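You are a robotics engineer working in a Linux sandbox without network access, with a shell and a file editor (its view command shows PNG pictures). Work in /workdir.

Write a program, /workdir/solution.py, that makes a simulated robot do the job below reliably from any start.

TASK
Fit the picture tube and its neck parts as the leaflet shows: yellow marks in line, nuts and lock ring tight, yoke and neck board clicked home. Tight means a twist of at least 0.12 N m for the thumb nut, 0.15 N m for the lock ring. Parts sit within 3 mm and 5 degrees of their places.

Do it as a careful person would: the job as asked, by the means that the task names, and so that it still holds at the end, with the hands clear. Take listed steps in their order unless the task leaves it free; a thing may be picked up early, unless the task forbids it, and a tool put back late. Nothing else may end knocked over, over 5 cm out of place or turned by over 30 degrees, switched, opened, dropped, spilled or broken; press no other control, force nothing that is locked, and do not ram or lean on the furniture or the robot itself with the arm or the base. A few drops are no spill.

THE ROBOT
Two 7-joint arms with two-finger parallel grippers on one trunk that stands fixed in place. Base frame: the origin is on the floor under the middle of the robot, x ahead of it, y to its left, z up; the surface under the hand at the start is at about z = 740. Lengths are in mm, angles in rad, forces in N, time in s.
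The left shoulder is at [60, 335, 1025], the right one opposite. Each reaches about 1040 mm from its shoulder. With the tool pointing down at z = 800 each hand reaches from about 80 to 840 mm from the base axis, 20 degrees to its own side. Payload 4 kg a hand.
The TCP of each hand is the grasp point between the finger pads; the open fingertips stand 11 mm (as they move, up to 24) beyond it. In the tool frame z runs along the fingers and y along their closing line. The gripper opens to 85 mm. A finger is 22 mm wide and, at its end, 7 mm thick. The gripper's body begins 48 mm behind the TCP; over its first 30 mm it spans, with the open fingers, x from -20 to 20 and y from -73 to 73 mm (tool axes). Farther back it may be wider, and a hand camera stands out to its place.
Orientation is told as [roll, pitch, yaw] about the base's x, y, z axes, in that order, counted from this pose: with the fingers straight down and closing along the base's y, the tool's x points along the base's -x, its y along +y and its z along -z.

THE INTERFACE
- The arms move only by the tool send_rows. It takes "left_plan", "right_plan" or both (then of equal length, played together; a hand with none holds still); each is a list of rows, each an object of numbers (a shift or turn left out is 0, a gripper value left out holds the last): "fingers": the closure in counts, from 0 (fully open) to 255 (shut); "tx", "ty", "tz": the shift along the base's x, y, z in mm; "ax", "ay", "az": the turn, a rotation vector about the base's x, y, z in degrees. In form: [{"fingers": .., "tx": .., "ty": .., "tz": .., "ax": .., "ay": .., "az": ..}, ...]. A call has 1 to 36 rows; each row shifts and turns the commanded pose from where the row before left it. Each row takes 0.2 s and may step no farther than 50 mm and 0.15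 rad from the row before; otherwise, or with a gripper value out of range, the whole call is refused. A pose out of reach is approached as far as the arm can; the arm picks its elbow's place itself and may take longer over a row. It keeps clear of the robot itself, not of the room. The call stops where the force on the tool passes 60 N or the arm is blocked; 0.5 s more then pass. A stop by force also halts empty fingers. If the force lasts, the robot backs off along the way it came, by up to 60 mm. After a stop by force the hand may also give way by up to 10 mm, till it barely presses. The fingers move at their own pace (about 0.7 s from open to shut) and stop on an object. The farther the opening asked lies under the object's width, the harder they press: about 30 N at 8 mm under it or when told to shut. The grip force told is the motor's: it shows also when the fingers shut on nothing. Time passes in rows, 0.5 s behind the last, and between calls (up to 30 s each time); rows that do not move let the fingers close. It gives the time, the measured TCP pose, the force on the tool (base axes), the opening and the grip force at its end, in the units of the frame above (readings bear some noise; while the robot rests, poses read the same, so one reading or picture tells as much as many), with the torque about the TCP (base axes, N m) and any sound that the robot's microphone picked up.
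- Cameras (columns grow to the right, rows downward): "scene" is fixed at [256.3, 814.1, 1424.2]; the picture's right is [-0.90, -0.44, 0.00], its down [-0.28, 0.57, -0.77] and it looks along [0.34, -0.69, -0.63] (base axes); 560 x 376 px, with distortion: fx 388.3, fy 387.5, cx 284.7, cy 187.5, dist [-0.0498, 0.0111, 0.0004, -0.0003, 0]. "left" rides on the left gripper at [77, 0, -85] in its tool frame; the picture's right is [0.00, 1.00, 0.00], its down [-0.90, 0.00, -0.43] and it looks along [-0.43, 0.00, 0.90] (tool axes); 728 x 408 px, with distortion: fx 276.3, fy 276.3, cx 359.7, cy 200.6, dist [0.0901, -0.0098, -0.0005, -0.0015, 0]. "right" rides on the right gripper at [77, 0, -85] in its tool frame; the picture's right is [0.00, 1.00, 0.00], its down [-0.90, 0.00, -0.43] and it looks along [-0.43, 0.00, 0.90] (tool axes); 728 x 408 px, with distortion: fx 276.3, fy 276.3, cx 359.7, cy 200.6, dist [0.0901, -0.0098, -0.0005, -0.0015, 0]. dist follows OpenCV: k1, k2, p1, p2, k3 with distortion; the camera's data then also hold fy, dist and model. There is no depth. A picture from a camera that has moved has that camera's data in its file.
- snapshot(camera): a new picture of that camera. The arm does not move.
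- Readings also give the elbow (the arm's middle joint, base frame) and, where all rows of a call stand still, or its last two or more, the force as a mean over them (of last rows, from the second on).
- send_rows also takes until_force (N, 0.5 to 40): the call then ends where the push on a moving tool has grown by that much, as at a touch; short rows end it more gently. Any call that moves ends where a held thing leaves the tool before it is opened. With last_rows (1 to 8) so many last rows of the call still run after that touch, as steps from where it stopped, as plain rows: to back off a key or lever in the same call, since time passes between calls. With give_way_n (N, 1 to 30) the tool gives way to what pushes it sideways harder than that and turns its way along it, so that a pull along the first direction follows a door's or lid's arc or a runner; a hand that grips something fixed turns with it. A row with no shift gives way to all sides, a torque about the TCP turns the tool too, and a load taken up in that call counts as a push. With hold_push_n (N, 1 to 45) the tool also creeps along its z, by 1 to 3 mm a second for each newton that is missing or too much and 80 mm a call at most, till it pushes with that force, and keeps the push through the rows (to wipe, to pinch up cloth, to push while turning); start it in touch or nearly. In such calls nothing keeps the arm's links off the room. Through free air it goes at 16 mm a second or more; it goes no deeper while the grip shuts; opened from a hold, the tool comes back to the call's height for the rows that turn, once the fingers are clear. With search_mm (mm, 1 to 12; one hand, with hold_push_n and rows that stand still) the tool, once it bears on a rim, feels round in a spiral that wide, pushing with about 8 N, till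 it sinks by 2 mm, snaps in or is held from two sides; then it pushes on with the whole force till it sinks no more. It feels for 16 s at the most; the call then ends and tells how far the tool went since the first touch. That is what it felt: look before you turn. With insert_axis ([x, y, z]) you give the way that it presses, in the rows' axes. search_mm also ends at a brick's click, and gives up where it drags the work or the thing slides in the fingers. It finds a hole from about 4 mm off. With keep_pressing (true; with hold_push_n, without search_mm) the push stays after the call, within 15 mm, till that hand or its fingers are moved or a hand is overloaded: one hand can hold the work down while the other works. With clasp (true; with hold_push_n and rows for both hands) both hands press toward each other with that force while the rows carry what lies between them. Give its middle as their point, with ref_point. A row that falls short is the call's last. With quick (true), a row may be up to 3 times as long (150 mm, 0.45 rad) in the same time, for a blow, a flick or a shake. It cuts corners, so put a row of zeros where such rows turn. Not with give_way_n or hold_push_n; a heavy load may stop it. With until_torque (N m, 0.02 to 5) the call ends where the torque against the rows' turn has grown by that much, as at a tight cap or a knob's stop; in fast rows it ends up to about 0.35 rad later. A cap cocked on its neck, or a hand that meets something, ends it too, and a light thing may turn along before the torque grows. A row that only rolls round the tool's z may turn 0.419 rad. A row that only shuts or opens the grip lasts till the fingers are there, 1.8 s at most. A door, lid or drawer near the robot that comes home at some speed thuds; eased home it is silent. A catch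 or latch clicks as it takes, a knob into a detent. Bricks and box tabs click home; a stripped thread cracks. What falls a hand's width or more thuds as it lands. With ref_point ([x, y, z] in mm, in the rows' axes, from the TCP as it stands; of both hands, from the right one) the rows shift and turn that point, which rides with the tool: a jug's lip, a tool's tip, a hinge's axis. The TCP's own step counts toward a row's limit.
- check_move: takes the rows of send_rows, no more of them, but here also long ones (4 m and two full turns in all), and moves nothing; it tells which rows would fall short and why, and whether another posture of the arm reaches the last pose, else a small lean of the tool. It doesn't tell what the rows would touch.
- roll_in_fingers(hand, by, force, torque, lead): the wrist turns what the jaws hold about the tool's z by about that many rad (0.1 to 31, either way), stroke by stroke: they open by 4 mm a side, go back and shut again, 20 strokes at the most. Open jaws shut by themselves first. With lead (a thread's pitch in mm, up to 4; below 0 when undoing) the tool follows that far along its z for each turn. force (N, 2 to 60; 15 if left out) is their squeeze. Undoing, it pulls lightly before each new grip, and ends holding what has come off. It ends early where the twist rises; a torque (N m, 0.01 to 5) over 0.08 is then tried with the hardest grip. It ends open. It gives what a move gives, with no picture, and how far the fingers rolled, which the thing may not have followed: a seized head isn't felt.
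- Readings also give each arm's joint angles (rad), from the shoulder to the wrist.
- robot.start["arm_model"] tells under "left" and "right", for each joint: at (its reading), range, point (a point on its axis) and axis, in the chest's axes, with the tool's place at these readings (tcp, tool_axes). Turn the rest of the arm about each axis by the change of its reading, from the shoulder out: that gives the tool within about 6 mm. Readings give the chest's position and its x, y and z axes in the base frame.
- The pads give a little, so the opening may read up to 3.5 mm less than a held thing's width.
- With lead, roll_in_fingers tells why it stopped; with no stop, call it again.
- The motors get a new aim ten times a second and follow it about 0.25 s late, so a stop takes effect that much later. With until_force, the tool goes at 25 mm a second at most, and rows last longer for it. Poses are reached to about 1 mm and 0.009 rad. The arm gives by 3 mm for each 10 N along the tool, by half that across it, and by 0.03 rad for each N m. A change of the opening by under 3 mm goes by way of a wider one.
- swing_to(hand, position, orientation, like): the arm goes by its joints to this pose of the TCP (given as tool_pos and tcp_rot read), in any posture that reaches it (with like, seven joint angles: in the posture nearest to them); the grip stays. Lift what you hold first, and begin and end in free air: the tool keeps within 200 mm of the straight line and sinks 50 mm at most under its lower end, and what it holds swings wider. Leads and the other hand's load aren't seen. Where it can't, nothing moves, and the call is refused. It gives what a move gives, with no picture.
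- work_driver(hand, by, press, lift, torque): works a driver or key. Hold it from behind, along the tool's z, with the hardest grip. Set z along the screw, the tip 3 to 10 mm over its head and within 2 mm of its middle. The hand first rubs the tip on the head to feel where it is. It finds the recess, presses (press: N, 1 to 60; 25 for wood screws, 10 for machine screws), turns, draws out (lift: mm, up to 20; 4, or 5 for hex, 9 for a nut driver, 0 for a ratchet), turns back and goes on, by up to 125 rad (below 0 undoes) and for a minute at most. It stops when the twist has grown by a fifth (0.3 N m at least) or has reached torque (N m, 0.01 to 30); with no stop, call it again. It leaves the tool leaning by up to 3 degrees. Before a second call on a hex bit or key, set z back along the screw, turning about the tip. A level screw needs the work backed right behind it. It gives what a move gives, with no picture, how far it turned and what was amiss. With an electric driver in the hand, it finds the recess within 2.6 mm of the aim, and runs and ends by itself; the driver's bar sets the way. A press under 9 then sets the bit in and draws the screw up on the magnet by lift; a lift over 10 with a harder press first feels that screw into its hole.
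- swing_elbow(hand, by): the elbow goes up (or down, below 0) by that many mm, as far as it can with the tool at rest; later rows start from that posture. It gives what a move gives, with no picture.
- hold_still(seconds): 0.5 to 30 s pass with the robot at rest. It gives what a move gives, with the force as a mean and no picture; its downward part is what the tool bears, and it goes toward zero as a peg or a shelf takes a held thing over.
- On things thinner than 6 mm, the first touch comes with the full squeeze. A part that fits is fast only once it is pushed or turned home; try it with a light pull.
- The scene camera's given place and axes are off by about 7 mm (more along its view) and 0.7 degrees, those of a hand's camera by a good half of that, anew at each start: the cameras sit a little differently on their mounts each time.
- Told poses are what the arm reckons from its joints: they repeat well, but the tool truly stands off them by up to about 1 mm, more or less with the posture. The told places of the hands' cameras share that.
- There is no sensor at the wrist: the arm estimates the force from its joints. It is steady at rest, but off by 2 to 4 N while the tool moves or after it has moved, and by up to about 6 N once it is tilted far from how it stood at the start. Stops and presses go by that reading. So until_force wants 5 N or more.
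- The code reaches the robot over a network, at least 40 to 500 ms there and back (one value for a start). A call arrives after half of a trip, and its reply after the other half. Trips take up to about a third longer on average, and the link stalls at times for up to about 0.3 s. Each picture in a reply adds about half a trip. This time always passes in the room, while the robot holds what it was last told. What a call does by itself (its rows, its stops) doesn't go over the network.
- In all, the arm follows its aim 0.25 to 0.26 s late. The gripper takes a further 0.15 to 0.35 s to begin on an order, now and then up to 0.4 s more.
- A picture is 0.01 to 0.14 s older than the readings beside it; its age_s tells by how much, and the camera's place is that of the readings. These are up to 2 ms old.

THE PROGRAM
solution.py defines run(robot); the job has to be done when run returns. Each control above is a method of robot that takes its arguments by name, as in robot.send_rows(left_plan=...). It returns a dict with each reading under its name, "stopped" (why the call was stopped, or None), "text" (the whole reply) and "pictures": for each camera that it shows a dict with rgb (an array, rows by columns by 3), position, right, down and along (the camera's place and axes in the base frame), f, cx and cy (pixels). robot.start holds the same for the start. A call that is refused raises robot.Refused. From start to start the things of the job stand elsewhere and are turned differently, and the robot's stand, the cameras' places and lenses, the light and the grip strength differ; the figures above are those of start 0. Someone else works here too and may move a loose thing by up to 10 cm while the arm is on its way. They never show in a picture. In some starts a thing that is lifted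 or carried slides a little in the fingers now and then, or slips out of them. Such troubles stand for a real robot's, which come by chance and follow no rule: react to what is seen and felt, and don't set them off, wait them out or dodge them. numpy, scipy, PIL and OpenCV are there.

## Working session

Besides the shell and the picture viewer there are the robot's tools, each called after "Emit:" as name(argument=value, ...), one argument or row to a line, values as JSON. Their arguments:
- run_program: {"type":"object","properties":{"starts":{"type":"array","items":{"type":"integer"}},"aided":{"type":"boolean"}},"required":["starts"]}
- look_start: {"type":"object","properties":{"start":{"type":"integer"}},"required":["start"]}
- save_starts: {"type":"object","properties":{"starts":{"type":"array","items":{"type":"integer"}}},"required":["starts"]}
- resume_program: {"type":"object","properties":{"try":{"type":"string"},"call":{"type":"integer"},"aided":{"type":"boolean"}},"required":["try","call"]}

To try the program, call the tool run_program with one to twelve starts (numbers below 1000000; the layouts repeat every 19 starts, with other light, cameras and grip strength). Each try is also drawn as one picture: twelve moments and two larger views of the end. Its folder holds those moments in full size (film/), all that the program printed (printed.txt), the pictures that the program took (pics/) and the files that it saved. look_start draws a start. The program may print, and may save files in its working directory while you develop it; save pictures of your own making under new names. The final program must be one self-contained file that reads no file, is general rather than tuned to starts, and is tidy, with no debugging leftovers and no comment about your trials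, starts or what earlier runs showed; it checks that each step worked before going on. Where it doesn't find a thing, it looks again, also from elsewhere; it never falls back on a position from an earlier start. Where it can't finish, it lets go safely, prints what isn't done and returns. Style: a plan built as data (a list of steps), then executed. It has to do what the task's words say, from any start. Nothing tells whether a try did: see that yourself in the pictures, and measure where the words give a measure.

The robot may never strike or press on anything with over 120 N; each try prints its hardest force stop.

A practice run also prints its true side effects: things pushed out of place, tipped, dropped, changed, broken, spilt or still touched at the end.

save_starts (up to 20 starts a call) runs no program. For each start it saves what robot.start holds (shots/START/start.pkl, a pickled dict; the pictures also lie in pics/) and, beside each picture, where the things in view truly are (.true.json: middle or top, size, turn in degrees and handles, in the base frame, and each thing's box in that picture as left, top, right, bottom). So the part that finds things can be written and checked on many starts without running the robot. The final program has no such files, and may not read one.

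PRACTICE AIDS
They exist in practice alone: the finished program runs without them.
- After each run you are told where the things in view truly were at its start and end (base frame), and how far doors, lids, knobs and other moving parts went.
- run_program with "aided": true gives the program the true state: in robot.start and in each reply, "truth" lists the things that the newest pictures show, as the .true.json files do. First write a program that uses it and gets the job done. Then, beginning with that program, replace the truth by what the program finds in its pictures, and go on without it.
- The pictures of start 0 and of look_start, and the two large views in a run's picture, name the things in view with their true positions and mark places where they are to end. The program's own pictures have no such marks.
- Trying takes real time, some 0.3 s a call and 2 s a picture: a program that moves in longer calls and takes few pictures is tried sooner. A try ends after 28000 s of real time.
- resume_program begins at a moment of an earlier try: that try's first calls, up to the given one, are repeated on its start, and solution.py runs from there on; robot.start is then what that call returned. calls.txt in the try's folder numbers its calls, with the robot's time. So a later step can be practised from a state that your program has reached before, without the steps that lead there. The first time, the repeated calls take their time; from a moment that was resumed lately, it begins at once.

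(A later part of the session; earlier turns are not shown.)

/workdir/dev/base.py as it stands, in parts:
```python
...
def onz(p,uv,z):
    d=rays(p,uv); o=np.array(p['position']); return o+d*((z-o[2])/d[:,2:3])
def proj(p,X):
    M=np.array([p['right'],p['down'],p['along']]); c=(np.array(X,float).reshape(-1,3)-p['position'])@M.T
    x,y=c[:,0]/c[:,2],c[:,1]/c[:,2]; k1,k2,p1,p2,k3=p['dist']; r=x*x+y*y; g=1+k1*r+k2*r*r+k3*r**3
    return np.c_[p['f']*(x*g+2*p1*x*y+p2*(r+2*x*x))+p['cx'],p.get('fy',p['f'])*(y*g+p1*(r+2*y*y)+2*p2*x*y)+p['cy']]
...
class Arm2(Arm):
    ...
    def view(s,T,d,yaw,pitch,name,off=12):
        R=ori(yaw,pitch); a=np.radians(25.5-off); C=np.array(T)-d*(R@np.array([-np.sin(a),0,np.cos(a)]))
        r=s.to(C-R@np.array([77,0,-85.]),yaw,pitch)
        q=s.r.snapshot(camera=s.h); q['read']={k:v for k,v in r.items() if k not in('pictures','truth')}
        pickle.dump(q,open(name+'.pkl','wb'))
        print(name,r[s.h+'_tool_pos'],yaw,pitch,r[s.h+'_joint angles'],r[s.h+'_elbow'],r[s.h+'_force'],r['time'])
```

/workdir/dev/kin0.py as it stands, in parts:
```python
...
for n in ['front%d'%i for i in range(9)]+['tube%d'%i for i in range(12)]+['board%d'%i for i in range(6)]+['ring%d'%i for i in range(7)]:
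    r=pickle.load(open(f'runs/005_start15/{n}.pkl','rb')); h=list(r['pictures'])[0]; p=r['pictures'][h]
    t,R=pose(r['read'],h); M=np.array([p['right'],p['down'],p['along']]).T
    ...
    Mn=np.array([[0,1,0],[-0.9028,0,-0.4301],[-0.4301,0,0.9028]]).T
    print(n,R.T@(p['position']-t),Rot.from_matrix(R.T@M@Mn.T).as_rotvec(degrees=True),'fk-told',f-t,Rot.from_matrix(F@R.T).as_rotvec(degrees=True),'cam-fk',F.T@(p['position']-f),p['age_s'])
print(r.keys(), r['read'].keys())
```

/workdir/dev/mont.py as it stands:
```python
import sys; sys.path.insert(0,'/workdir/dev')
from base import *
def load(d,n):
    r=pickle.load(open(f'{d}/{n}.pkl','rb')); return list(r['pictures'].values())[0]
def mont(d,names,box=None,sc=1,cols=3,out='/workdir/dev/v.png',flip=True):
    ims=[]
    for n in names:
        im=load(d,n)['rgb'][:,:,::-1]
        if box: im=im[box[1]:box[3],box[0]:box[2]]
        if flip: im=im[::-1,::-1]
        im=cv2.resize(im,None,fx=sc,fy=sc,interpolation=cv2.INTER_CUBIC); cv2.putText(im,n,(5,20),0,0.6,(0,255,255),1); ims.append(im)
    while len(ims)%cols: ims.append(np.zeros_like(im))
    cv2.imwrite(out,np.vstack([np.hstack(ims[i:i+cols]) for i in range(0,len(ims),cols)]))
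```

View /workdir/dev/v.png

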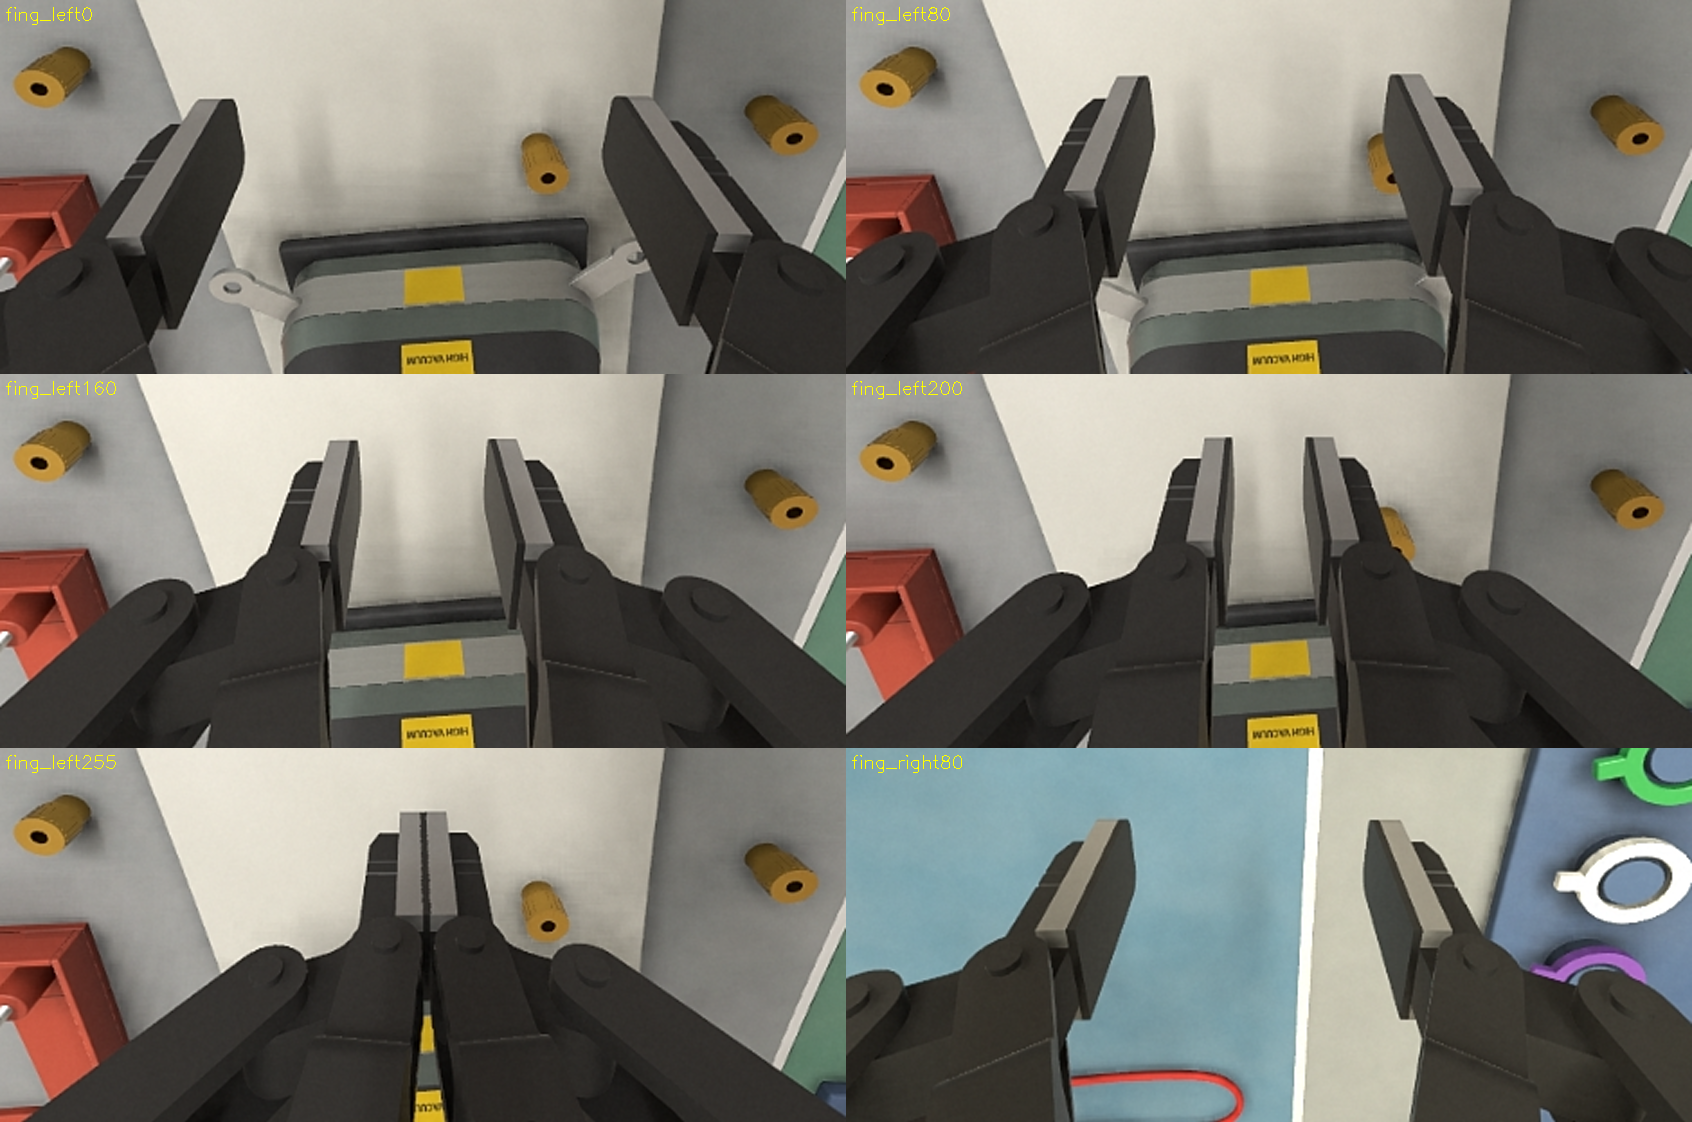

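```bash
cd /workdir; python3 - <<'E'
import sys,glob; sys.path.insert(0,'dev')
from mont import *
from scipy.optimize import least_squares
np.set_printoptions(suppress=True,precision=2,linewidth=200)
fs=sorted(glob.glob('runs/006_start15/pics/*_left.json'))[1:33]
P=[]
for f in fs:
    p=json.load(open(f)); p['rgb']=cv2.imread(f.replace('.json','.png'),0); P.append(p)
p0=P[1]; m=np.zeros_like(p0['rgb']); m[20:250,100:620]=255
c=cv2.goodFeaturesToTrack(p0['rgb'],80,0.05,8,mask=m)
X=onz(p0,c[:,0],748)
for p in P[1:]:
    d,ok,_=cv2.calcOpticalFlowPyrLK(p0['rgb'],p['rgb'],c,None,winSize=(15,15))
    def res(v):
        q=dict(p); q['position']=np.array(p['position'])+v; return (proj(q,X)-d[:,0]).ravel()
    r=least_squares(res,np.zeros(3),loss='soft_l1',f_scale=0.1)
    print('told move',np.array(p['position'])-p0['position'],'seen-told',r.x,np.median(abs(r.fun)).round(3))
E
```

```text
told move [0. 0. 0.] seen-told [ 0.01 -0.02 -0.  ] 0.008
told move [-0.1  0.   0. ] seen-told [ 0.1  -0.01  0.03] 0.011
told move [ 0.  -0.1  0. ] seen-told [0.03 0.09 0.05] 0.042
told move [ 0.  -0.1  0. ] seen-told [0.02 0.1  0.01] 0.135
told move [ 0.9  0.4 -0.1] seen-told [0.04 0.07 0.03] 0.179
told move [0.9 0.4 0. ] seen-told [-0.    0.05  0.07] 0.149
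told move [0.9 0.4 0. ] seen-told [-0.02  0.03  0.1 ] 0.087
told move [ 1.4 -0.5  0. ] seen-told [-0.03 -0.03 -0.13] 0.117
told move [ 2.4 -0.1 -0.1] seen-told [0.03 0.15 0.02] 0.189
told move [ 2.4 -0.1  0. ] seen-told [0.02 0.09 0.04] 0.117
told move [ 2.4 -0.1  0. ] seen-told [ 0.03  0.11 -0.01] 0.115
told move [ 2.4 -0.1  0. ] seen-told [0.   0.08 0.05] 0.128
told move [ 2.4 -0.1  0. ] seen-told [ 0.02  0.09 -0.02] 0.138
told move [2.7 1.4 0. ] seen-told [ 0.17 -0.06  0.12] 0.133
told move [2.7 1.4 0. ] seen-told [ 0.18 -0.07  0.12] 0.133
told move [2.7 1.4 0. ] seen-told [ 0.17 -0.07  0.12] 0.102
told move [2.7 1.4 0. ] seen-told [ 0.18 -0.03  0.12] 0.165
told move [2.1 2.3 0.1] seen-told [0.25 0.22 0.22] 0.172
told move [2.1 2.3 0. ] seen-told [0.26 0.15 0.29] 0.205
told move [2.1 2.3 0. ] seen-told [0.27 0.12 0.28] 0.179
told move [2.1 2.3 0. ] seen-told [0.26 0.11 0.27] 0.162
told move [2.5 1.1 0. ] seen-told [0.39 0.24 0.06] 0.091
told move [2.5 1.1 0.1] seen-told [0.41 0.25 0.05] 0.138
told move [2.5 1.1 0. ] seen-told [0.41 0.27 0.16] 0.103
told move [ 2.8  1.5 -1.1] seen-told [0.07 0.04 0.07] 0.097
told move [ 2.8  1.4 -0.9] seen-told [ 0.1   0.15 -0.03] 0.154
told move [ 2.8  1.4 -0.9] seen-told [ 0.09  0.12 -0.02] 0.14
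told move [ 2.8  1.4 -0.9] seen-told [0.07 0.1  0.03] 0.25
told move [ 3.   0.7 -0.9] seen-told [-0.03  0.05  0.02] 0.263
told move [ 3.  -0.2 -0.8] seen-told [-0.04  0.23 -0.15] 0.17
told move [ 3.  -0.2 -0.8] seen-told [-0.04  0.22 -0.21] 0.142
```

```bash
mkdir -p /workdir/src; cd /workdir; cat > src/a_geometry.py <<'E'
"""Fits the picture tube and its neck parts into the television front, as the leaflet shows.

Every part has a small model of coloured convex solids. The hand cameras find a part by its colours and fit the
model's outline to the pictures; the same solids keep the hands clear. PLAN, at the end, lists the steps.
Lengths are in mm, angles in degrees, poses are 4 x 4 matrices in the base frame.
"""
import itertools
from collections import namedtuple

import cv2
import numpy as np
from scipy.spatial.transform import Rotation

TABLE = 740.0
UP = np.array([0.0, 0.0, 1.0])


# ---------------------------------------------------------------------------------------------------- poses

def frame(position=(0, 0, 0), turn=(0, 0, 0)):
    """The pose with this position and this rotation vector."""
    pose = np.eye(4)
    pose[:3, :3] = Rotation.from_rotvec(turn, degrees=True).as_matrix()
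    pose[:3, 3] = position
    return pose


def shift(x=0.0, y=0.0, z=0.0):
    return frame((x, y, z))


def spin(angle):
    return frame(turn=(0, 0, angle))


def inverse(pose):
    return np.linalg.inv(pose)


def place(pose, points):
    return np.asarray(points, float) @ pose[:3, :3].T + pose[:3, 3]


def turn_of(pose):
    return Rotation.from_matrix(pose[:3, :3]).as_rotvec(degrees=True)


def yaw_of(pose):
    """The turn about the vertical that is left once the pose's z is set upright."""
    return np.degrees(np.arctan2(pose[1, 0] - pose[0, 1], pose[0, 0] + pose[1, 1]))


def tilt_of(pose):
    return np.degrees(np.arccos(np.clip(pose[2, 2], -1, 1)))


def wrap(angle):
    return (angle + 180.0) % 360.0 - 180.0


def bearing(vector):
    return np.degrees(np.arctan2(vector[1], vector[0]))


def unit(vectors):
    return vectors / (np.linalg.norm(vectors, axis=-1, keepdims=True) + 1e-12)


def apart(a, b):
    """The distance and the angle between two poses."""
    return np.linalg.norm(a[:3, 3] - b[:3, 3]), np.linalg.norm(turn_of(inverse(a) @ b))


# --------------------------------------------------------------------------------------------------- solids

def circle(radius, z, x=0.0, y=0.0):
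    angles = np.linspace(0, 2 * np.pi, int(np.clip(radius * 2.5, 16, 40)), endpoint=False)
    return np.c_[x + radius * np.cos(angles), y + radius * np.sin(angles), np.full(len(angles), float(z))]


def oblong(half_x, half_y, corner, z):
    """A rectangle with round corners."""
    points = [(sx * (half_x - corner) + corner * np.cos(a), sy * (half_y - corner) + corner * np.sin(a), z)
              for k, (sx, sy) in enumerate(((1, 1), (-1, 1), (-1, -1), (1, -1)))
              for a in np.radians(90 * k + np.linspace(0, 90, 8))]
    return np.array(points)


class Solid:
    """A convex body between two level outlines, the upper over the lower; bore is a Solid cut out of it."""

    def __init__(self, low, high, colour, bore=None, at=np.eye(4), traced=True):
        self.colour, self.bore, self.traced = colour, bore, traced
        low, high = place(at, low), place(at, high)
        after = np.roll(np.arange(len(low)), -1)
        sides = unit(np.cross(high[after] - low, high - low[after]))
        cap = np.tile(at[:3, 2], (len(low), 1))
        self.corners = np.r_[low, high]
        self.normals = np.r_[sides, -cap[:1], cap[:1]]
        self.offsets = (self.corners @ self.normals.T).max(axis=0)
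        self.middle = self.corners.mean(axis=0)
        self.radius = np.linalg.norm(self.corners - self.middle, axis=1).max()
        self.edges = [(low, low[after], sides, -cap), (high, high[after], sides, cap),
                      (low[after], high[after], sides, sides[after])]
        if bore is not None:
            self.edges += [(start, end, -side, face) for start, end, side, face in bore.edges[:2]]

    def span(self, origin, rays, faces=slice(None)):
        """How far along each ray it enters and leaves."""
        slope = rays @ self.normals[faces].T
        reach = (self.offsets[faces] - self.normals[faces] @ origin) / np.where(abs(slope) < 1e-9, 1e-9, slope)
        return np.where(slope <= -1e-9, reach, 0).max(axis=1), np.where(slope > -1e-9, reach, np.inf).min(axis=1)

    def hit(self, origin, rays):
        """How far along each unit ray it is met, or infinity."""
        depth = np.full(len(rays), np.inf)
        near = np.linalg.norm(np.cross(rays, self.middle - origin), axis=1) < self.radius
        if near.any():
            enter, leave = self.span(origin, rays[near])
            if self.bore is not None:
                first, last = self.bore.span(origin, rays[near], slice(-2))
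                enter = np.where((first <= enter) & (enter < last), last, enter)
            depth[near] = np.where(enter < leave, enter, np.inf)
        return depth

    def distance(self, points):
        """A lower bound of each point's distance; below 0 inside."""
        return (points @ self.normals.T - self.offsets).max(axis=1)


def box(xs, ys, zs, colour, **more):
    outline = [(xs[0], ys[0]), (xs[1], ys[0]), (xs[1], ys[1]), (xs[0], ys[1])]
    return Solid(*[np.c_[outline, [z] * 4] for z in zs], colour, **more)


def drum(radius, zs, colour, top=None, bore=None, x=0.0, y=0.0, **more):
    low = circle(radius, zs[0], x, y)
    high = np.c_[(low[:, :2] - (x, y)) * (top or radius) / radius + (x, y), low[:, 2] * 0 + zs[1]]
    hole = drum(bore, zs, colour, x=x, y=y, **more) if bore else None
    return Solid(low, high, colour, hole, **more)


class Model:
    """A thing made of solids, with points along their edges, `pitch` apart."""

    def __init__(self, solids, pitch=1.5):
        self.solids = solids
        self.colours = np.array([solid.colour for solid in solids] + [""])
        self.corners = np.concatenate([solid.corners for solid in solids])
        self.middle = (self.corners.min(axis=0) + self.corners.max(axis=0)) / 2
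        self.radius = np.linalg.norm(self.corners - self.middle, axis=1).max()
        samples = []
        for index, solid in enumerate(solids):
            for start, end, face, other in (e for edges in solid.edges for e in zip(*edges) if solid.traced):
                count = max(1, int(np.linalg.norm(end - start) / pitch))
                samples += [np.r_[start + (end - start) * (k + 0.5) / count, unit(end - start), face, other, index]
                            for k in range(count)]
        samples = np.reshape(samples, (-1, 13))
        self.points, self.tangents, self.faces, self.others = np.split(samples[:, :12], 4, axis=1)
        self.owners = samples[:, 12].astype(int)

    def cast(self, pose, origin, rays):
        """For each ray from origin: the index of the first solid it meets (or -1), and how far off."""
        origin, rays = place(inverse(pose), origin), rays @ pose[:3, :3]
        depths = np.array([solid.hit(origin, rays) for solid in self.solids])
        depth = depths.min(axis=0)
        return np.where(np.isfinite(depth), depths.argmin(axis=0), -1), depth

    def distance(self, pose, points):
        points = place(inverse(pose), points)
        return np.min([solid.distance(points) for solid in self.solids], axis=0)
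E
python3 - <<'E'
import sys; sys.path.insert(0,'dev')
from mont import *
d='runs/005_start15'
def grid(n,box,sc):
    im=load(d,n)['rgb'][box[1]:box[3],box[0]:box[2],::-1]; im=cv2.resize(im,None,fx=sc,fy=sc,interpolation=cv2.INTER_CUBIC); return im
# rectified side/top views
def rect(p,O,U,V,ur,vr,sc):
    u=np.arange(ur[0],ur[1],1/sc); v=np.arange(vr[1],vr[0],-1/sc); uu,vv=np.meshgrid(u,v)
    X=np.array(O)+uu.reshape(-1,1)*U+vv.reshape(-1,1)*np.array(V); q=proj(p,X).astype(np.float32).reshape(len(v),len(u),2)
    im=cv2.remap(p['rgb'][:,:,::-1].copy(),q[...,0],q[...,1],cv2.INTER_CUBIC)
    for a in range(int(np.ceil(ur[0]/10))*10,int(ur[1]),10):
        x=int((a-ur[0])*sc); im[:8,x]=(0,255,255); cv2.putText(im,str(a),(x-8,20),0,0.35,(0,255,255))
        for b in range(int(np.ceil(vr[0]/10))*10,int(vr[1]),10):
            y=int((vr[1]-b)*sc); cv2.circle(im,(x,y),1,(255,255,0),-1); cv2.putText(im,str(b),(0,y+4),0,0.35,(0,255,255))
    return im
import inspect
a=np.radians(-84); U=np.array([np.cos(a),np.sin(a),0]); W=np.array([-np.sin(a),np.cos(a),0])
i1=rect(load(d,'tube1'),[651,340,754],U,[0,0,1],(-80,80),(0,200),5)
i2=rect(load(d,'tube4'),[651,340,776],U,W,(-100,100),(-100,100),5)
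cv2.imwrite('dev/v.png',np.hstack([i1,i2]))
open('dev/mont.py','a').write('''
def rect(p,O,U,V,ur,vr,sc):
    u=np.arange(ur[0],ur[1],1/sc); v=np.arange(vr[1],vr[0],-1/sc); uu,vv=np.meshgrid(u,v)
    X=np.array(O)+uu.reshape(-1,1)*np.array(U)+vv.reshape(-1,1)*np.array(V); q=proj(p,X).astype(np.float32).reshape(len(v),len(u),2)
    im=cv2.remap(p['rgb'][:,:,::-1].copy(),q[...,0],q[...,1],cv2.INTER_CUBIC)
    for a in range(int(np.ceil(ur[0]/10))*10,int(ur[1]),10):
        x=int((a-ur[0])*sc); im[:8,x]=(0,255,255); cv2.putText(im,str(a),(x-8,20),0,0.35,(0,255,255))
        for b in range(int(np.ceil(vr[0]/10))*10,int(vr[1]),10):
            y=int((vr[1]-b)*sc); cv2.circle(im,(x,y),1,(255,255,0),-1); cv2.putText(im,str(b),(0,y+4),0,0.35,(0,255,255))
    return im
''')
E
```

```text
(no output)
```

View /workdir/dev/v.png

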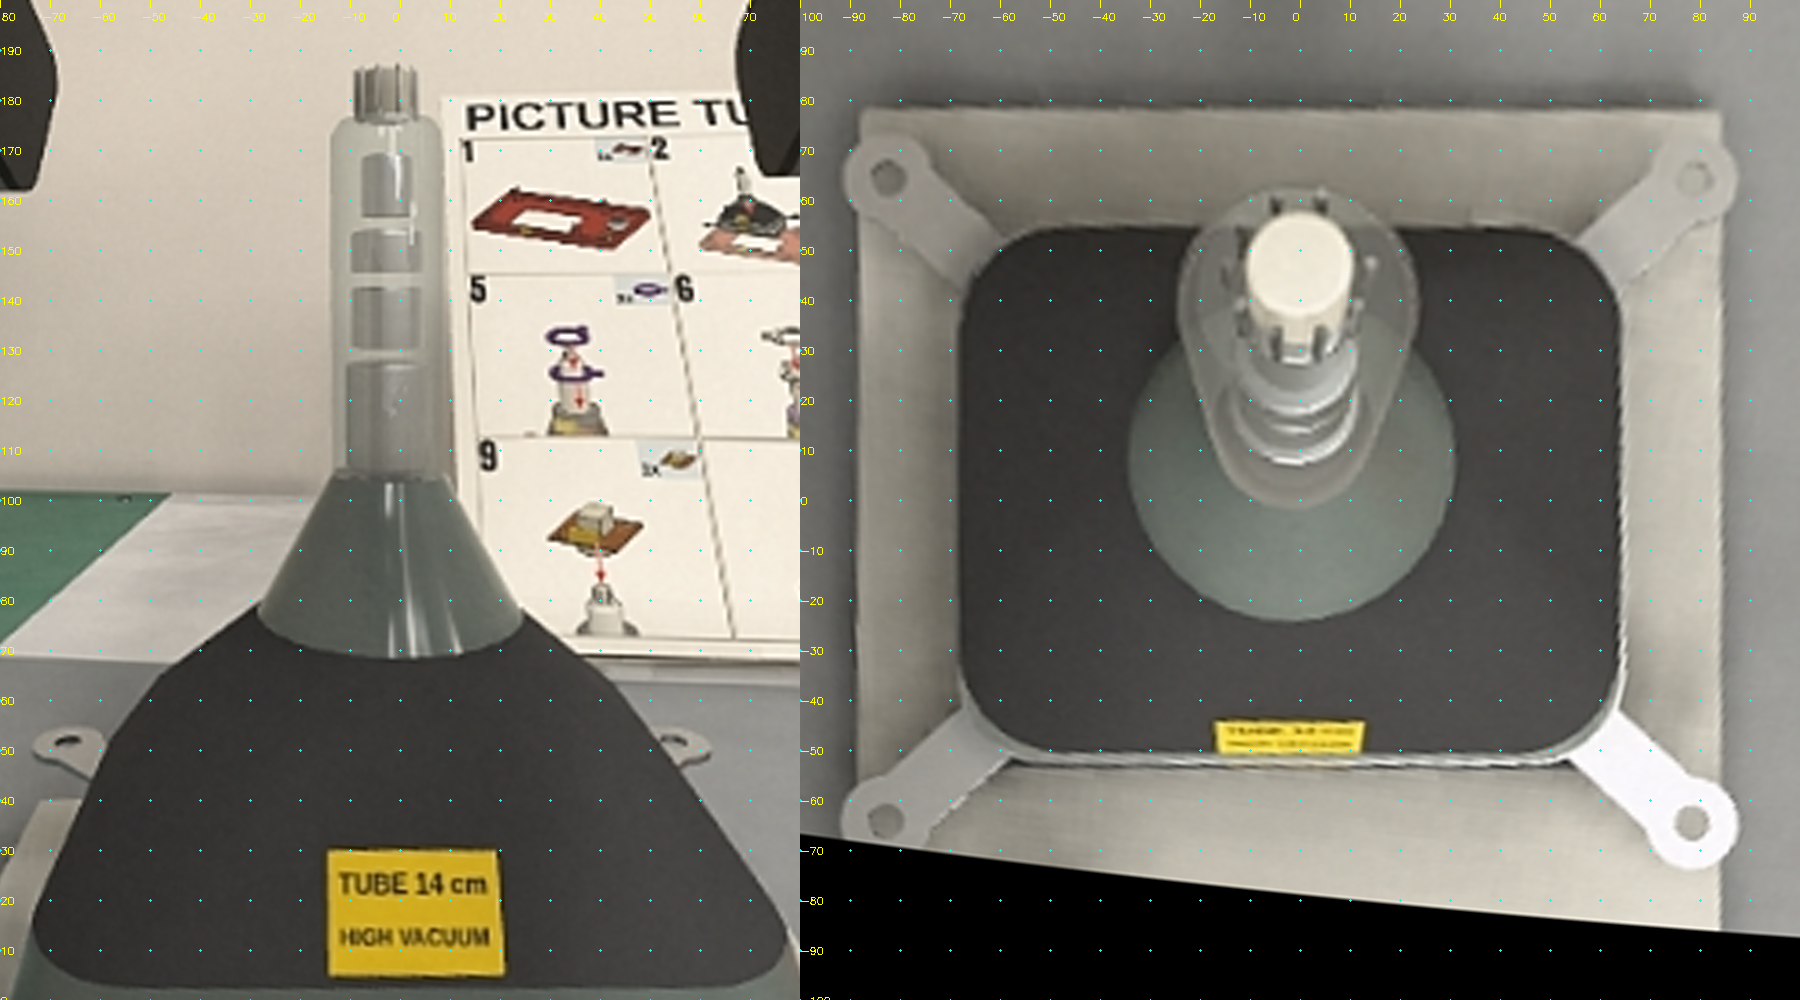

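```bash
cd /workdir; cat > dev/dims.py <<'E'
# parametric versions of the models, for measuring
def m_front(d):
    x0,x1,w,h,t,f=d['x0'],d['x1'],d['w'],d['h'],d['t'],d['f']; wx,wy=d['wx'],d['wy']
    s=[box((x0,x1),(-w,-w+t),(0,h),'red'),box((x0,x1),(w-t,w),(0,h),'red'),box((x0,x0+t),(-w,w),(0,h),'red'),box((x1-t,x1),(-w,w),(0,h),'red'),
       box((x0,x1),(-w,-wy),(0,f),'red'),box((x0,x1),(wy,w),(0,f),'red'),box((x0,-wx),(-w,w),(0,f),'red'),box((wx,x1),(-w,w),(0,f),'red'),
       box((-d['mx'],d['mx']),(-w,d['my']),(f,f+.3),'yellow'),box((-d['mx'],d['mx']),(-w-.3,-w+t+.3),(d['mz'],h+.3),'yellow'),
       drum(22,(f,13),'metal',top=13,x=122,y=28,traced=False),drum(12,(13,21),'black',x=122,y=28,traced=False),box((105,143),(-62,-16),(f,f+1.6),'brown',traced=False)]
    for sx in(-1,1):
        for sy in(-1,1):
            s+=[drum(7,(f,d['bh']),'red',x=sx*d['sx'],y=sy*d['sy']),drum(d['sr'],(d['bh'],d['sh']-2),'metal',x=sx*d['sx'],y=sy*d['sy']),drum(d['sr'],(d['sh']-2,d['sh']),'metal',top=1.5,x=sx*d['sx'],y=sy*d['sy'])]
    return Model(s,3)
D_front=dict(x0=-98,x1=152,w=82,h=20,t=2.5,f=3,wx=50,wy=38,mx=11,my=-62,mz=8,bh=25,sx=80,sy=64,sr=2.5,sh=39)
def m_tube(d):
    a,b,c=d['a'],d['b'],d['c']
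    neck=lambda r,z: oblong(r+.01,r+.01,r,z)
    s=[Solid(oblong(a-1,b-1,c,0),oblong(a,b,c,d['z1']),'glass',traced=False),Solid(oblong(a+.8,b+.8,c+.8,d['z1']),oblong(a+.8,b+.8,c+.8,d['z2']),'metal'),
       Solid(oblong(a,b,c,d['z2']),oblong(d['a3'],d['b3'],d['c3'],d['z3']),'glass'),
       Solid(oblong(d['a3'],d['b3'],d['c3'],d['z3']),oblong(d['a4'],d['b4'],d['c4'],d['z4']),'black'),
       Solid(oblong(d['a4'],d['b4'],d['c4'],d['z4']),neck(d['r5'],d['z5']),'black'),
       drum(d['r5'],(d['z5'],d['z6']),'glass',top=d['r6']),drum(11,(d['z6'],176),'clear',traced=False),drum(d['pr'],(176,d['pz']),'white'),
       box((-d['mx'],d['mx']),(-b-1.1,-b),(d['z1']+.5,d['z2']-.5),'yellow'),
       box((-d['lx'],d['lx']),(-d['lh'],d['lh']),(-.5,0.2),'yellow',at=frame((0,d['ly'],d['lz']),(d['la'],0,0)))]
    for sx in(-1,1):
        for sy in(-1,1):
            at=shift(sx*d['sx'],sy*d['sy'])@spin(bearing((sx*80,sy*64)))
            zs=(d['ez'],d['ez']+d['et'])
            s+=[drum(d['er'],zs,'metal',bore=d['eh'],at=at),box((-32,-5),(-d['ew'],d['ew']),zs,'metal',at=at)]
    return Model(s,2.5)
D_tube=dict(a=62,b=50,c=18,z1=10,z2=27,a3=60,b3=48,c3=18,z3=38,a4=42,b4=36,c4=24,z4=64,r5=26,z5=77,r6=12,z6=105,pr=4.5,pz=185,mx=10,lx=13,lh=9,ly=-43.8,lz=48,la=65,sx=80,sy=64,ez=21.5,et=1.6,er=9,eh=3.5,ew=7)
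def m_yoke(d):
    return Model([drum(d['r0'],(0,d['z0']),'white'),drum(d['r1'],(d['z0'],d['z1']),'copper',top=d['r2']),drum(d['r3'],(d['z1'],d['z2']),'black'),
        drum(d['r4'],(d['z2'],d['z3']),'white',bore=11.6),box((-d['bx'],d['bx']),(d['by'],-18),(d['bz0'],d['bz1']),'yellow')])
D_yoke=dict(r0=29,z0=6,r1=28.5,z1=26,r2=22,r3=21,z2=38,r4=13,z3=74,bx=11,by=-29,bz0=22,bz1=34)
def m_ring(d,c='green'):
    return Model([drum(d['r'],(0,d['h']),c,bore=d['b']),box((19,d['tx']),(-d['tw'],d['tw']),(0,d['h']),c)],1.2)
D_ring=dict(r=21,h=4,b=14,tx=30,tw=4)
def m_lock(d): return Model([drum(d['r'],(0,d['h']),'black',bore=d['b'])],1.2)
D_lock=dict(r=20,h=12,b=14)
def m_nut(d): return Model([drum(d['r0'],(0,d['z']),'brass'),drum(d['r'],(d['z'],d['h']),'brass'),drum(d['b'],(-.05,d['h']+.05),'hole')],1)
D_nut=dict(r0=6.5,z=7,r=8,h=18,b=2.7)
def m_board(d):
    z=d['z']+1.6
    return Model([drum(d['sr'],(0,d['z']),'white'),box((-d['w'],d['w']),(-d['w'],d['w']),(d['z'],z),'brown'),box((-d['bx'],d['bx']),(d['by0'],d['by1']),(z,d['h']),'white'),
        box((-d['yx'],d['yx']),(d['yy0'],d['yy1']),(z,d['yh']),'yellow')])
D_board=dict(sr=13,z=12,w=25,bx=8,by0=-11,by1=11,h=28,yx=11,yy0=-24,yy1=-17,yh=21)
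E
cat > src/c_vision.py <<'E'


# ----------------------------------------------------------------------------------------------------- sight

MOUNT = np.array([[0, -0.9026, -0.4305, 77], [1, 0, 0, 0], [0, -0.4305, 0.9026, -85], [0, 0, 0, 1]])


def likeness(colour, rgb):
    """From 0 to 1: how well each white-balanced pixel (grey bench = 1) agrees with a named colour."""
    if colour not in COLOURS:
        return np.ones(rgb.shape[:-1], np.float32)
    hsv = cv2.cvtColor(rgb.reshape(-1, 1, 3), cv2.COLOR_RGB2HSV).reshape(rgb.shape)
    hue, hue_range, (pale, deep), (dark, bright) = COLOURS[colour]
    margins = [(hue_range - abs(wrap(hsv[..., 0] - hue))) / 5, (hsv[..., 1] - pale) / 0.1, (deep - hsv[..., 1]) / 0.1,
               (hsv[..., 2] - dark) / 0.15, (bright - hsv[..., 2]) / 0.15]
    return np.clip(0.5 + np.min(margins, axis=0), 0, 1)


def bench_grey(rgb):
    """The colour that the grey bench has in a picture."""
    pixels = rgb[::4, ::4].reshape(-1, 3).astype(np.float32) + 1
    pixels = pixels[(pixels[:, 1] > 70) & (pixels.max(axis=1) < 240)]
    chroma = np.log(pixels[:, ::2] / pixels[:, 1:2])
    cast = np.zeros(2)
    for width in (0.3, 0.2, 0.1, 0.06):
        off = np.linalg.norm(chroma - cast, axis=1)
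        grey = off <= max(width, np.percentile(off, 5))
        cast = np.median(chroma[grey], axis=0)
    return np.median(pixels[grey, 1]) * np.exp([cast[0], 0, cast[1]])


class Eye:
    """A hand's camera: where it truly sits on the tool, and how it shows grey."""

    def __init__(self, picture):
        self.mount = MOUNT.copy()
        self.grey = bench_grey(picture["rgb"]).astype(np.float32)


class View:
    """One picture of a hand's camera, with the pose and the opening of that hand."""

    def __init__(self, eye, picture, gap):
        self.eye, self.gap = eye, gap
        self.image = picture["rgb"].astype(np.float32) / eye.grey
        told = np.eye(4)
        told[:3] = np.c_[picture["right"], picture["down"], picture["along"], picture["position"]]
        self.tool = told @ inverse(MOUNT)
        self.tool[:3, :3] = Rotation.from_matrix(self.tool[:3, :3]).as_matrix()
        self.lens = np.array([[picture["f"], 0, picture["cx"]], [0, picture.get("fy", picture["f"]), picture["cy"]],
                              [0, 0, 1]])
        self.dist = np.array(picture.get("dist", np.zeros(5)), float)

    @property
    def camera(self):
        return self.tool @ self.eye.mount

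    def project(self, points):
        local = place(inverse(self.camera), points)
        x, y = (np.clip(local[..., k] / np.maximum(local[..., 2], 1), -1.8, 1.8) for k in (0, 1))
        k1, k2, p1, p2, k3 = self.dist
        r = np.minimum(x * x + y * y, 3.0)
        gain = 1 + r * (k1 + r * (k2 + r * k3))
        bent = np.stack([x * gain + 2 * p1 * x * y + p2 * (r + 2 * x * x),
                         y * gain + 2 * p2 * x * y + p1 * (r + 2 * y * y)], axis=-1)
        return bent * np.diag(self.lens)[:2] + self.lens[:2, 2]

    def rays(self, pixels):
        flat = cv2.undistortPointsIter(np.reshape(pixels, (-1, 1, 2)).astype(float), self.lens, self.dist, None, None,
                                       (cv2.TERM_CRITERIA_COUNT, 12, 0)).reshape(-1, 2)
        return unit(np.c_[flat, np.ones(len(flat))] @ self.camera[:3, :3].T)

    def at_height(self, pixels, z):
        origin, rays = self.camera[:3, 3], self.rays(pixels)
        return origin + rays * (z - origin[2]) / np.minimum(rays[:, 2:], -1e-3)

    def inside(self, pixels, margin=3):
        return np.all((pixels > margin) & (pixels < np.array(self.image.shape[1::-1]) - 1 - margin), axis=-1)

    def sample(self, pixels):
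        pixels = pixels.astype(np.float32)
        return cv2.remap(self.image, pixels[..., 0], pixels[..., 1], cv2.INTER_LINEAR, None, cv2.BORDER_REPLICATE)

    def hidden(self, points, others=(), by_hand=True):
        """Which points lie behind this view's own hand, or behind the other (model, pose) pairs."""
        origin = self.camera[:3, 3]
        rays, depth = unit(points - origin), np.linalg.norm(points - origin, axis=1)
        screens = list(others) + [(gripper(round(self.gap), 1.0), self.tool)] * by_hand
        return np.any([model.cast(pose, origin, rays)[1] < depth - 1 for model, pose in screens]
                      + [np.zeros(len(points), bool)], axis=0)


Outline = namedtuple("Outline", "view index points normals inner outer")


def outline(view, model, pose, others=(), by_hand=True, most=500):
    """The model's edge points that show in the view with one colour inside and another outside."""
    origin = view.camera[:3, 3]
    sight = place(inverse(pose), origin) - model.points
    index = np.flatnonzero(((sight * model.faces).sum(axis=1) > 0) != ((sight * model.others).sum(axis=1) > 0))
    points = place(pose, model.points[index])
    keep = view.inside(view.project(points))
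    index, points = index[keep], points[keep]
    across = unit(np.cross(points - origin, model.tangents[index] @ pose[:3, :3].T))
    depth = np.linalg.norm(points - origin, axis=1)
    step = across * depth[:, None] / view.lens[0, 0]
    met, far = model.cast(pose, origin, unit(np.concatenate([points + k * step for k in (-0.4, 0.4, -1.8, 1.8)]) - origin))
    met, far = met.reshape(4, -1), far.reshape(4, -1)
    colours = model.colours[met]
    flip = met[1] == model.owners[index]
    keep = ((met[0] == model.owners[index]) != flip) & (colours[0] != colours[1]) & (far[:2].min(axis=0) > depth - 8)
    keep &= (colours[0] == colours[2]) & (colours[1] == colours[3])
    keep[keep] &= ~(view.hidden(points[keep] + 2 * step[keep], others, by_hand)
                    | view.hidden(points[keep] - 2 * step[keep], others, by_hand))
    keep = np.flatnonzero(keep)[::1 + keep.sum() // most]
    index, points, flip, step = index[keep], points[keep], flip[keep], step[keep]
    pixels = view.project(points)
    along = unit(view.project(points + model.tangents[index] @ pose[:3, :3].T * 0.1) - pixels)
    normals = along[:, ::-1] * (1, -1)
    outward = ((view.project(points + step) - pixels) * normals).sum(axis=1) * np.where(flip, -1, 1)
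    return Outline(view, index, points, normals * np.sign(outward)[:, None],
                   np.where(flip, colours[1, keep], colours[0, keep]), np.where(flip, colours[0, keep], colours[1, keep]))


def trace(line, reach):
    """Looks up to `reach` pixels across each outline point for its edge: the pixels found, and weights (0: none)."""
    pixels = line.view.project(line.points)
    if not len(pixels):
        return pixels, np.zeros(0)
    steps = np.arange(-reach - 2.5, reach + 2.6, 0.5)
    across = pixels[:, None] + steps[:, None] * line.normals[:, None]
    along = line.normals[:, None, ::-1] * (1, -1)
    profile = sum(line.view.sample(across + k * along) for k in (-0.8, 0, 0.8)) / 3
    slope = np.linalg.norm(profile[:, 2:] - profile[:, :-2], axis=2)
    before, here, after = slope[:, 2:-4], slope[:, 3:-3], slope[:, 4:-2]
    inner, outer = profile[:, :-8], profile[:, 8:]
    contrast = np.linalg.norm(outer - inner, axis=2) / (0.3 + np.maximum(inner, outer).max(axis=2))
    agrees = np.ones(here.shape)
    for colour in np.unique(np.r_[line.inner, line.outer]):
        for side, pixels_there in ((line.inner, inner), (line.outer, outer)):
            if (side == colour).any():
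                agrees[side == colour] *= 0.1 + 0.9 * likeness(colour, pixels_there[side == colour])
    strength = agrees * np.clip(contrast / 0.3, 0, 1) * (here >= before) * (here > after) * (here > 0.03)
    best = np.argmax(strength * np.sqrt(here) * np.exp(-(steps[4:-4] / (reach + 1)) ** 2), axis=1)
    before, here, after, strength = (a[np.arange(len(best)), best] for a in (before, here, after, strength))
    offset = steps[4:-4][best] + 0.25 * np.clip((after - before) / (2 * here - after - before + 1e-9), -1, 1)
    return pixels + offset[:, None] * line.normals, np.where(strength > 0.15, strength, 0)


def sensitivity(line, points, about):
    """How far each point moves along its normal in the picture, for shifts and turns in the frame `about`."""
    pixels = line.view.project(points)
    pull = np.stack([((line.view.project(points + 0.1 * axis) - pixels) * line.normals).sum(axis=1) * 10
                     for axis in about[:3, :3].T], axis=1)
    return np.c_[pull, np.radians(np.cross(place(inverse(about), points), pull))]
E
cat > src/b_models.py <<'E'


# ---------------------------------------------------------------------------------------------------- models

COLOURS = {}

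def finger_tip(gap):
    """How far the fingertips stand beyond the TCP at this opening."""
    return 24.0 - 57.15 + np.sqrt(57.15 ** 2 - (gap / 2 - 6.2) ** 2)

import functools
@functools.lru_cache(maxsize=None)
def gripper(gap, grown=0.0):
    """The fingers and their links, in the tool frame."""
    half, tip, g = gap / 2, finger_tip(gap), grown
    solids = []
    for side in (spin(0), spin(180)):
        solids += [box((-11 - g, 11 + g), (half - g / 2, half + 7 + g), (tip - 38, tip + g), "", at=side),
                   box((-8 - g, 8 + g), (half + 6, half + 14 + g), (tip - 40, tip - 5 + g), "", at=side)]
        outline = np.array([(half - 1, tip - 40), (min(half, 9) - 1, -80), (74, -80), (min(half + 52, 74), tip - 68), (half + 32, tip - 40),
                            (half + 8, tip - 36)])
        flat = side @ np.array([[0, 0, 1, 0], [1, 0, 0, 0], [0, 1, 0, 0], [0, 0, 0, 1.0]])
        solids.append(Solid(*[np.c_[outline, [x] * len(outline)] for x in (-20 - g, 20 + g)], "", at=flat))
    return Model(solids, 8)
E
cat > dev/lib.py <<'E'
import pickle,glob,json,sys,time,numpy as np
np.set_printoptions(suppress=True,precision=2,linewidth=200)
for _f in sorted(glob.glob('/workdir/src/[a-z]_*.py')): exec(compile(open(_f).read(),_f,'exec'))
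def draw(view,items,sc=2,box_=None,hand=False,reach=3):
    im=np.clip(view.image*140,0,255).astype(np.uint8)[:,:,::-1]
    if box_ is None and items:
        q=np.concatenate([view.project(place(p,m.corners)) for m,p in items]); lo=np.clip(q.min(0)-12,0,[700,380]).astype(int); hi=np.clip(q.max(0)+12,lo+20,[728,408]).astype(int); box_=[*lo,*hi]
    if box_ is None: box_=[0,0,728,408]
    im=im[box_[1]:box_[3],box_[0]:box_[2]]
    if sc>20: sc=sc/max(im.shape[:2])
    im=cv2.resize(im,None,fx=sc,fy=sc,interpolation=cv2.INTER_CUBIC)
    f=lambda q:tuple(np.round(((q-box_[:2])+.5)*sc-.5).astype(int))
    for m,p in items:
        l=outline(view,m,p,by_hand=not hand); q,w=trace(l,reach)
        for a,b,c in zip(view.project(l.points),q,w): cv2.circle(im,f(a),1,(0,255,0) if c>0 and np.linalg.norm(a-b)<1 else (0,255,255) if c>0 else (255,0,255),-1)
    return im
def sheet(ims,out='/workdir/dev/v.png',cols=3):
    h=max(i.shape[0] for i in ims); w=max(i.shape[1] for i in ims)
    ims=[cv2.copyMakeBorder(i,0,h-i.shape[0],0,w-i.shape[1],0) for i in ims]
    while len(ims)%cols: ims.append(np.zeros_like(ims[0]))
    cv2.imwrite(out,np.vstack([np.hstack(ims[i:i+cols]) for i in range(0,len(ims),cols)]))
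E
cat > dev/measure.py <<'E'
exec(open('/workdir/dev/lib.py').read()); exec(open('/workdir/dev/dims.py').read())
st=pickle.load(open('shots/15/start.pkl','rb')); eyes={h:Eye(st['pictures'][h]) for h in('left','right')}
def lv(n,d='runs/005_start15'):
    r=pickle.load(open(f'{d}/{n}.pkl','rb')); h=list(r['pictures'])[0]; return View(eyes[h],r['pictures'][h],r['read'][h+'_finger_gap'])
def bundle(objs,cal=(),reaches=(6,5,4,3,2,2,2),verbose=True,dprior=2.):
    # objs: dicts mk,d,free,pose,views,sig
    for reach in reaches:
        cols={}; n=0
        for k,o in enumerate(objs):
            cols['p',k]=n; n+=6
            for f in o['free']:
                if (o['mk'],f) not in cols: cols[o['mk'],f]=n; n+=1
        for h in cal: cols[id(eyes[h])]=n; n+=6
        H=np.zeros((n,n)); g=np.zeros(n); stats=[]
        for k,o in enumerate(objs):
            m=o['mk'](o['d']); dm={}
            for f in o['free']:
                for e in(.02,-.02,.004,-.004):
                    m2=o['mk']({**o['d'],f:o['d'][f]+e})
                    if len(m2.points)==len(m.points): dm[f]=(m2.points-m.points)/e; break
                else: dm[f]=m.points*0
            for v in o['views']:
                pose=v.tool@o['pose'] if o.get('tool') else o['pose']
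                l=outline(v,m,pose,by_hand=not o.get('tool'),most=2000); q,w=trace(l,reach)
                if not len(w): continue
                px=v.project(l.points); r=((q-px)*l.normals).sum(1); w=w*np.clip(1-(r/(reach*.8+.3))**2,0,1)**2
                J=np.zeros((len(r),n)); Jp=sensitivity(l,l.points,pose); J[:,cols['p',k]:cols['p',k]+6]=Jp
                for f in o['free']: J[:,cols[o['mk'],f]]=(Jp[:,:3]*dm[f][l.index]).sum(1)
                if id(v.eye) in cols: J[:,cols[id(v.eye)]:cols[id(v.eye)]+6]=-sensitivity(l,l.points,v.camera)
                H+=J.T@(J*w[:,None]); g+=J.T@(w*r); stats.append((len(r),(w>0).mean().round(2),np.sqrt((w*r*r).sum()/(w.sum()+1e-9)).round(2)))
            i=cols['p',k]; H[i:i+6,i:i+6]+=np.diag(1/np.array(o['sig'],float)**2)
        x=np.linalg.solve(H+np.eye(n)*dprior,g); done=set()
        for k,o in enumerate(objs):
            i=cols['p',k]; o['pose']=o['pose']@frame(x[i:i+3],x[i+3:i+6])
            for f in o['free']:
                if (o['mk'],f) not in done: o['d'][f]+=x[cols[o['mk'],f]]; done.add((o['mk'],f))
        for h in cal: i=cols[id(eyes[h])]; eyes[h].mount=eyes[h].mount@frame(x[i:i+3],x[i+3:i+6])
    if verbose:
        print([tuple(map(float,s)) for s in stats])
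        for o in objs: print(o['mk'].__name__,o['pose'][:3,3],round(yaw_of(o['pose']),2),round(tilt_of(o['pose']),2),{k:round(float(v),2) for k,v in o['d'].items()})
        for h in cal: print(h,eyes[h].mount[:3,3]-MOUNT[:3,3],turn_of(inverse(MOUNT)@eyes[h].mount))
FLAT=(10,10,1e-4,1e-4,1e-4,10)
E
cat > dev/m1.py <<'E'
exec(open('/workdir/dev/measure.py').read())
V=[lv('front%d'%i) for i in range(9)]+[lv('tube8'),lv('nut0')]
F=dict(mk=m_front,d=D_front,free=[],pose=shift(650,87,740)@spin(-90),views=V,sig=FLAT)
bundle([F],['left'],(12,8,6,5))
F['free']=['x0','x1','w','h','wx','wy','f','mx','my','mz','bh','sx','sy','sr','sh']
bundle([F],['left'])
sheet([draw(v,[(m_front(D_front),F['pose'])],850) for v in [V[0],V[1],V[2],V[6]]],cols=2)
E
time python3 dev/m1.py
```

```text
[(517.0, 0.91, 1.15), (534.0, 0.95, 1.19), (425.0, 0.97, 1.32), (529.0, 0.88, 1.51), (434.0, 0.98, 1.37), (459.0, 0.83, 1.09), (461.0, 0.91, 1.26), (514.0, 0.94, 1.23), (516.0, 0.96, 1.24), (542.0, 1.0, 1.17), (419.0, 0.94, 1.26)]
m_front [650.9   86.58 740.  ] -90.21 0.0 {'x0': -98.0, 'x1': 152.0, 'w': 82.0, 'h': 20.0, 't': 2.5, 'f': 3.0, 'wx': 50.0, 'wy': 38.0, 'mx': 11.0, 'my': -62.0, 'mz': 8.0, 'bh': 25.0, 'sx': 80.0, 'sy': 64.0, 'sr': 2.5, 'sh': 39.0}
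left [ 0.93 -0.35 -0.18] [-0.34 -0.2   0.36]
[(519.0, 0.97, 0.35), (538.0, 0.98, 0.42), (432.0, 0.99, 0.37), (522.0, 0.9, 0.41), (438.0, 0.98, 0.36), (456.0, 0.98, 0.38), (458.0, 0.99, 0.38), (516.0, 0.97, 0.36), (531.0, 0.97, 0.42), (544.0, 0.98, 0.5), (415.0, 0.95, 0.37)]
m_front [650.71  85.42 740.  ] -90.08 0.0 {'x0': -97.16, 'x1': 147.04, 'w': 81.82, 'h': 19.53, 't': 2.5, 'f': 3.79, 'wx': 55.22, 'wy': 42.31, 'mx': 12.0, 'my': -61.83, 'mz': 7.8, 'bh': 26.49, 'sx': 79.95, 'sy': 64.04, 'sr': 2.44, 'sh': 39.17}
left [ 1.24 -1.82  2.43] [-0.44  0.    0.33]
real	0m8.537s
user	0m8.499s
sys	0m0.140s
```

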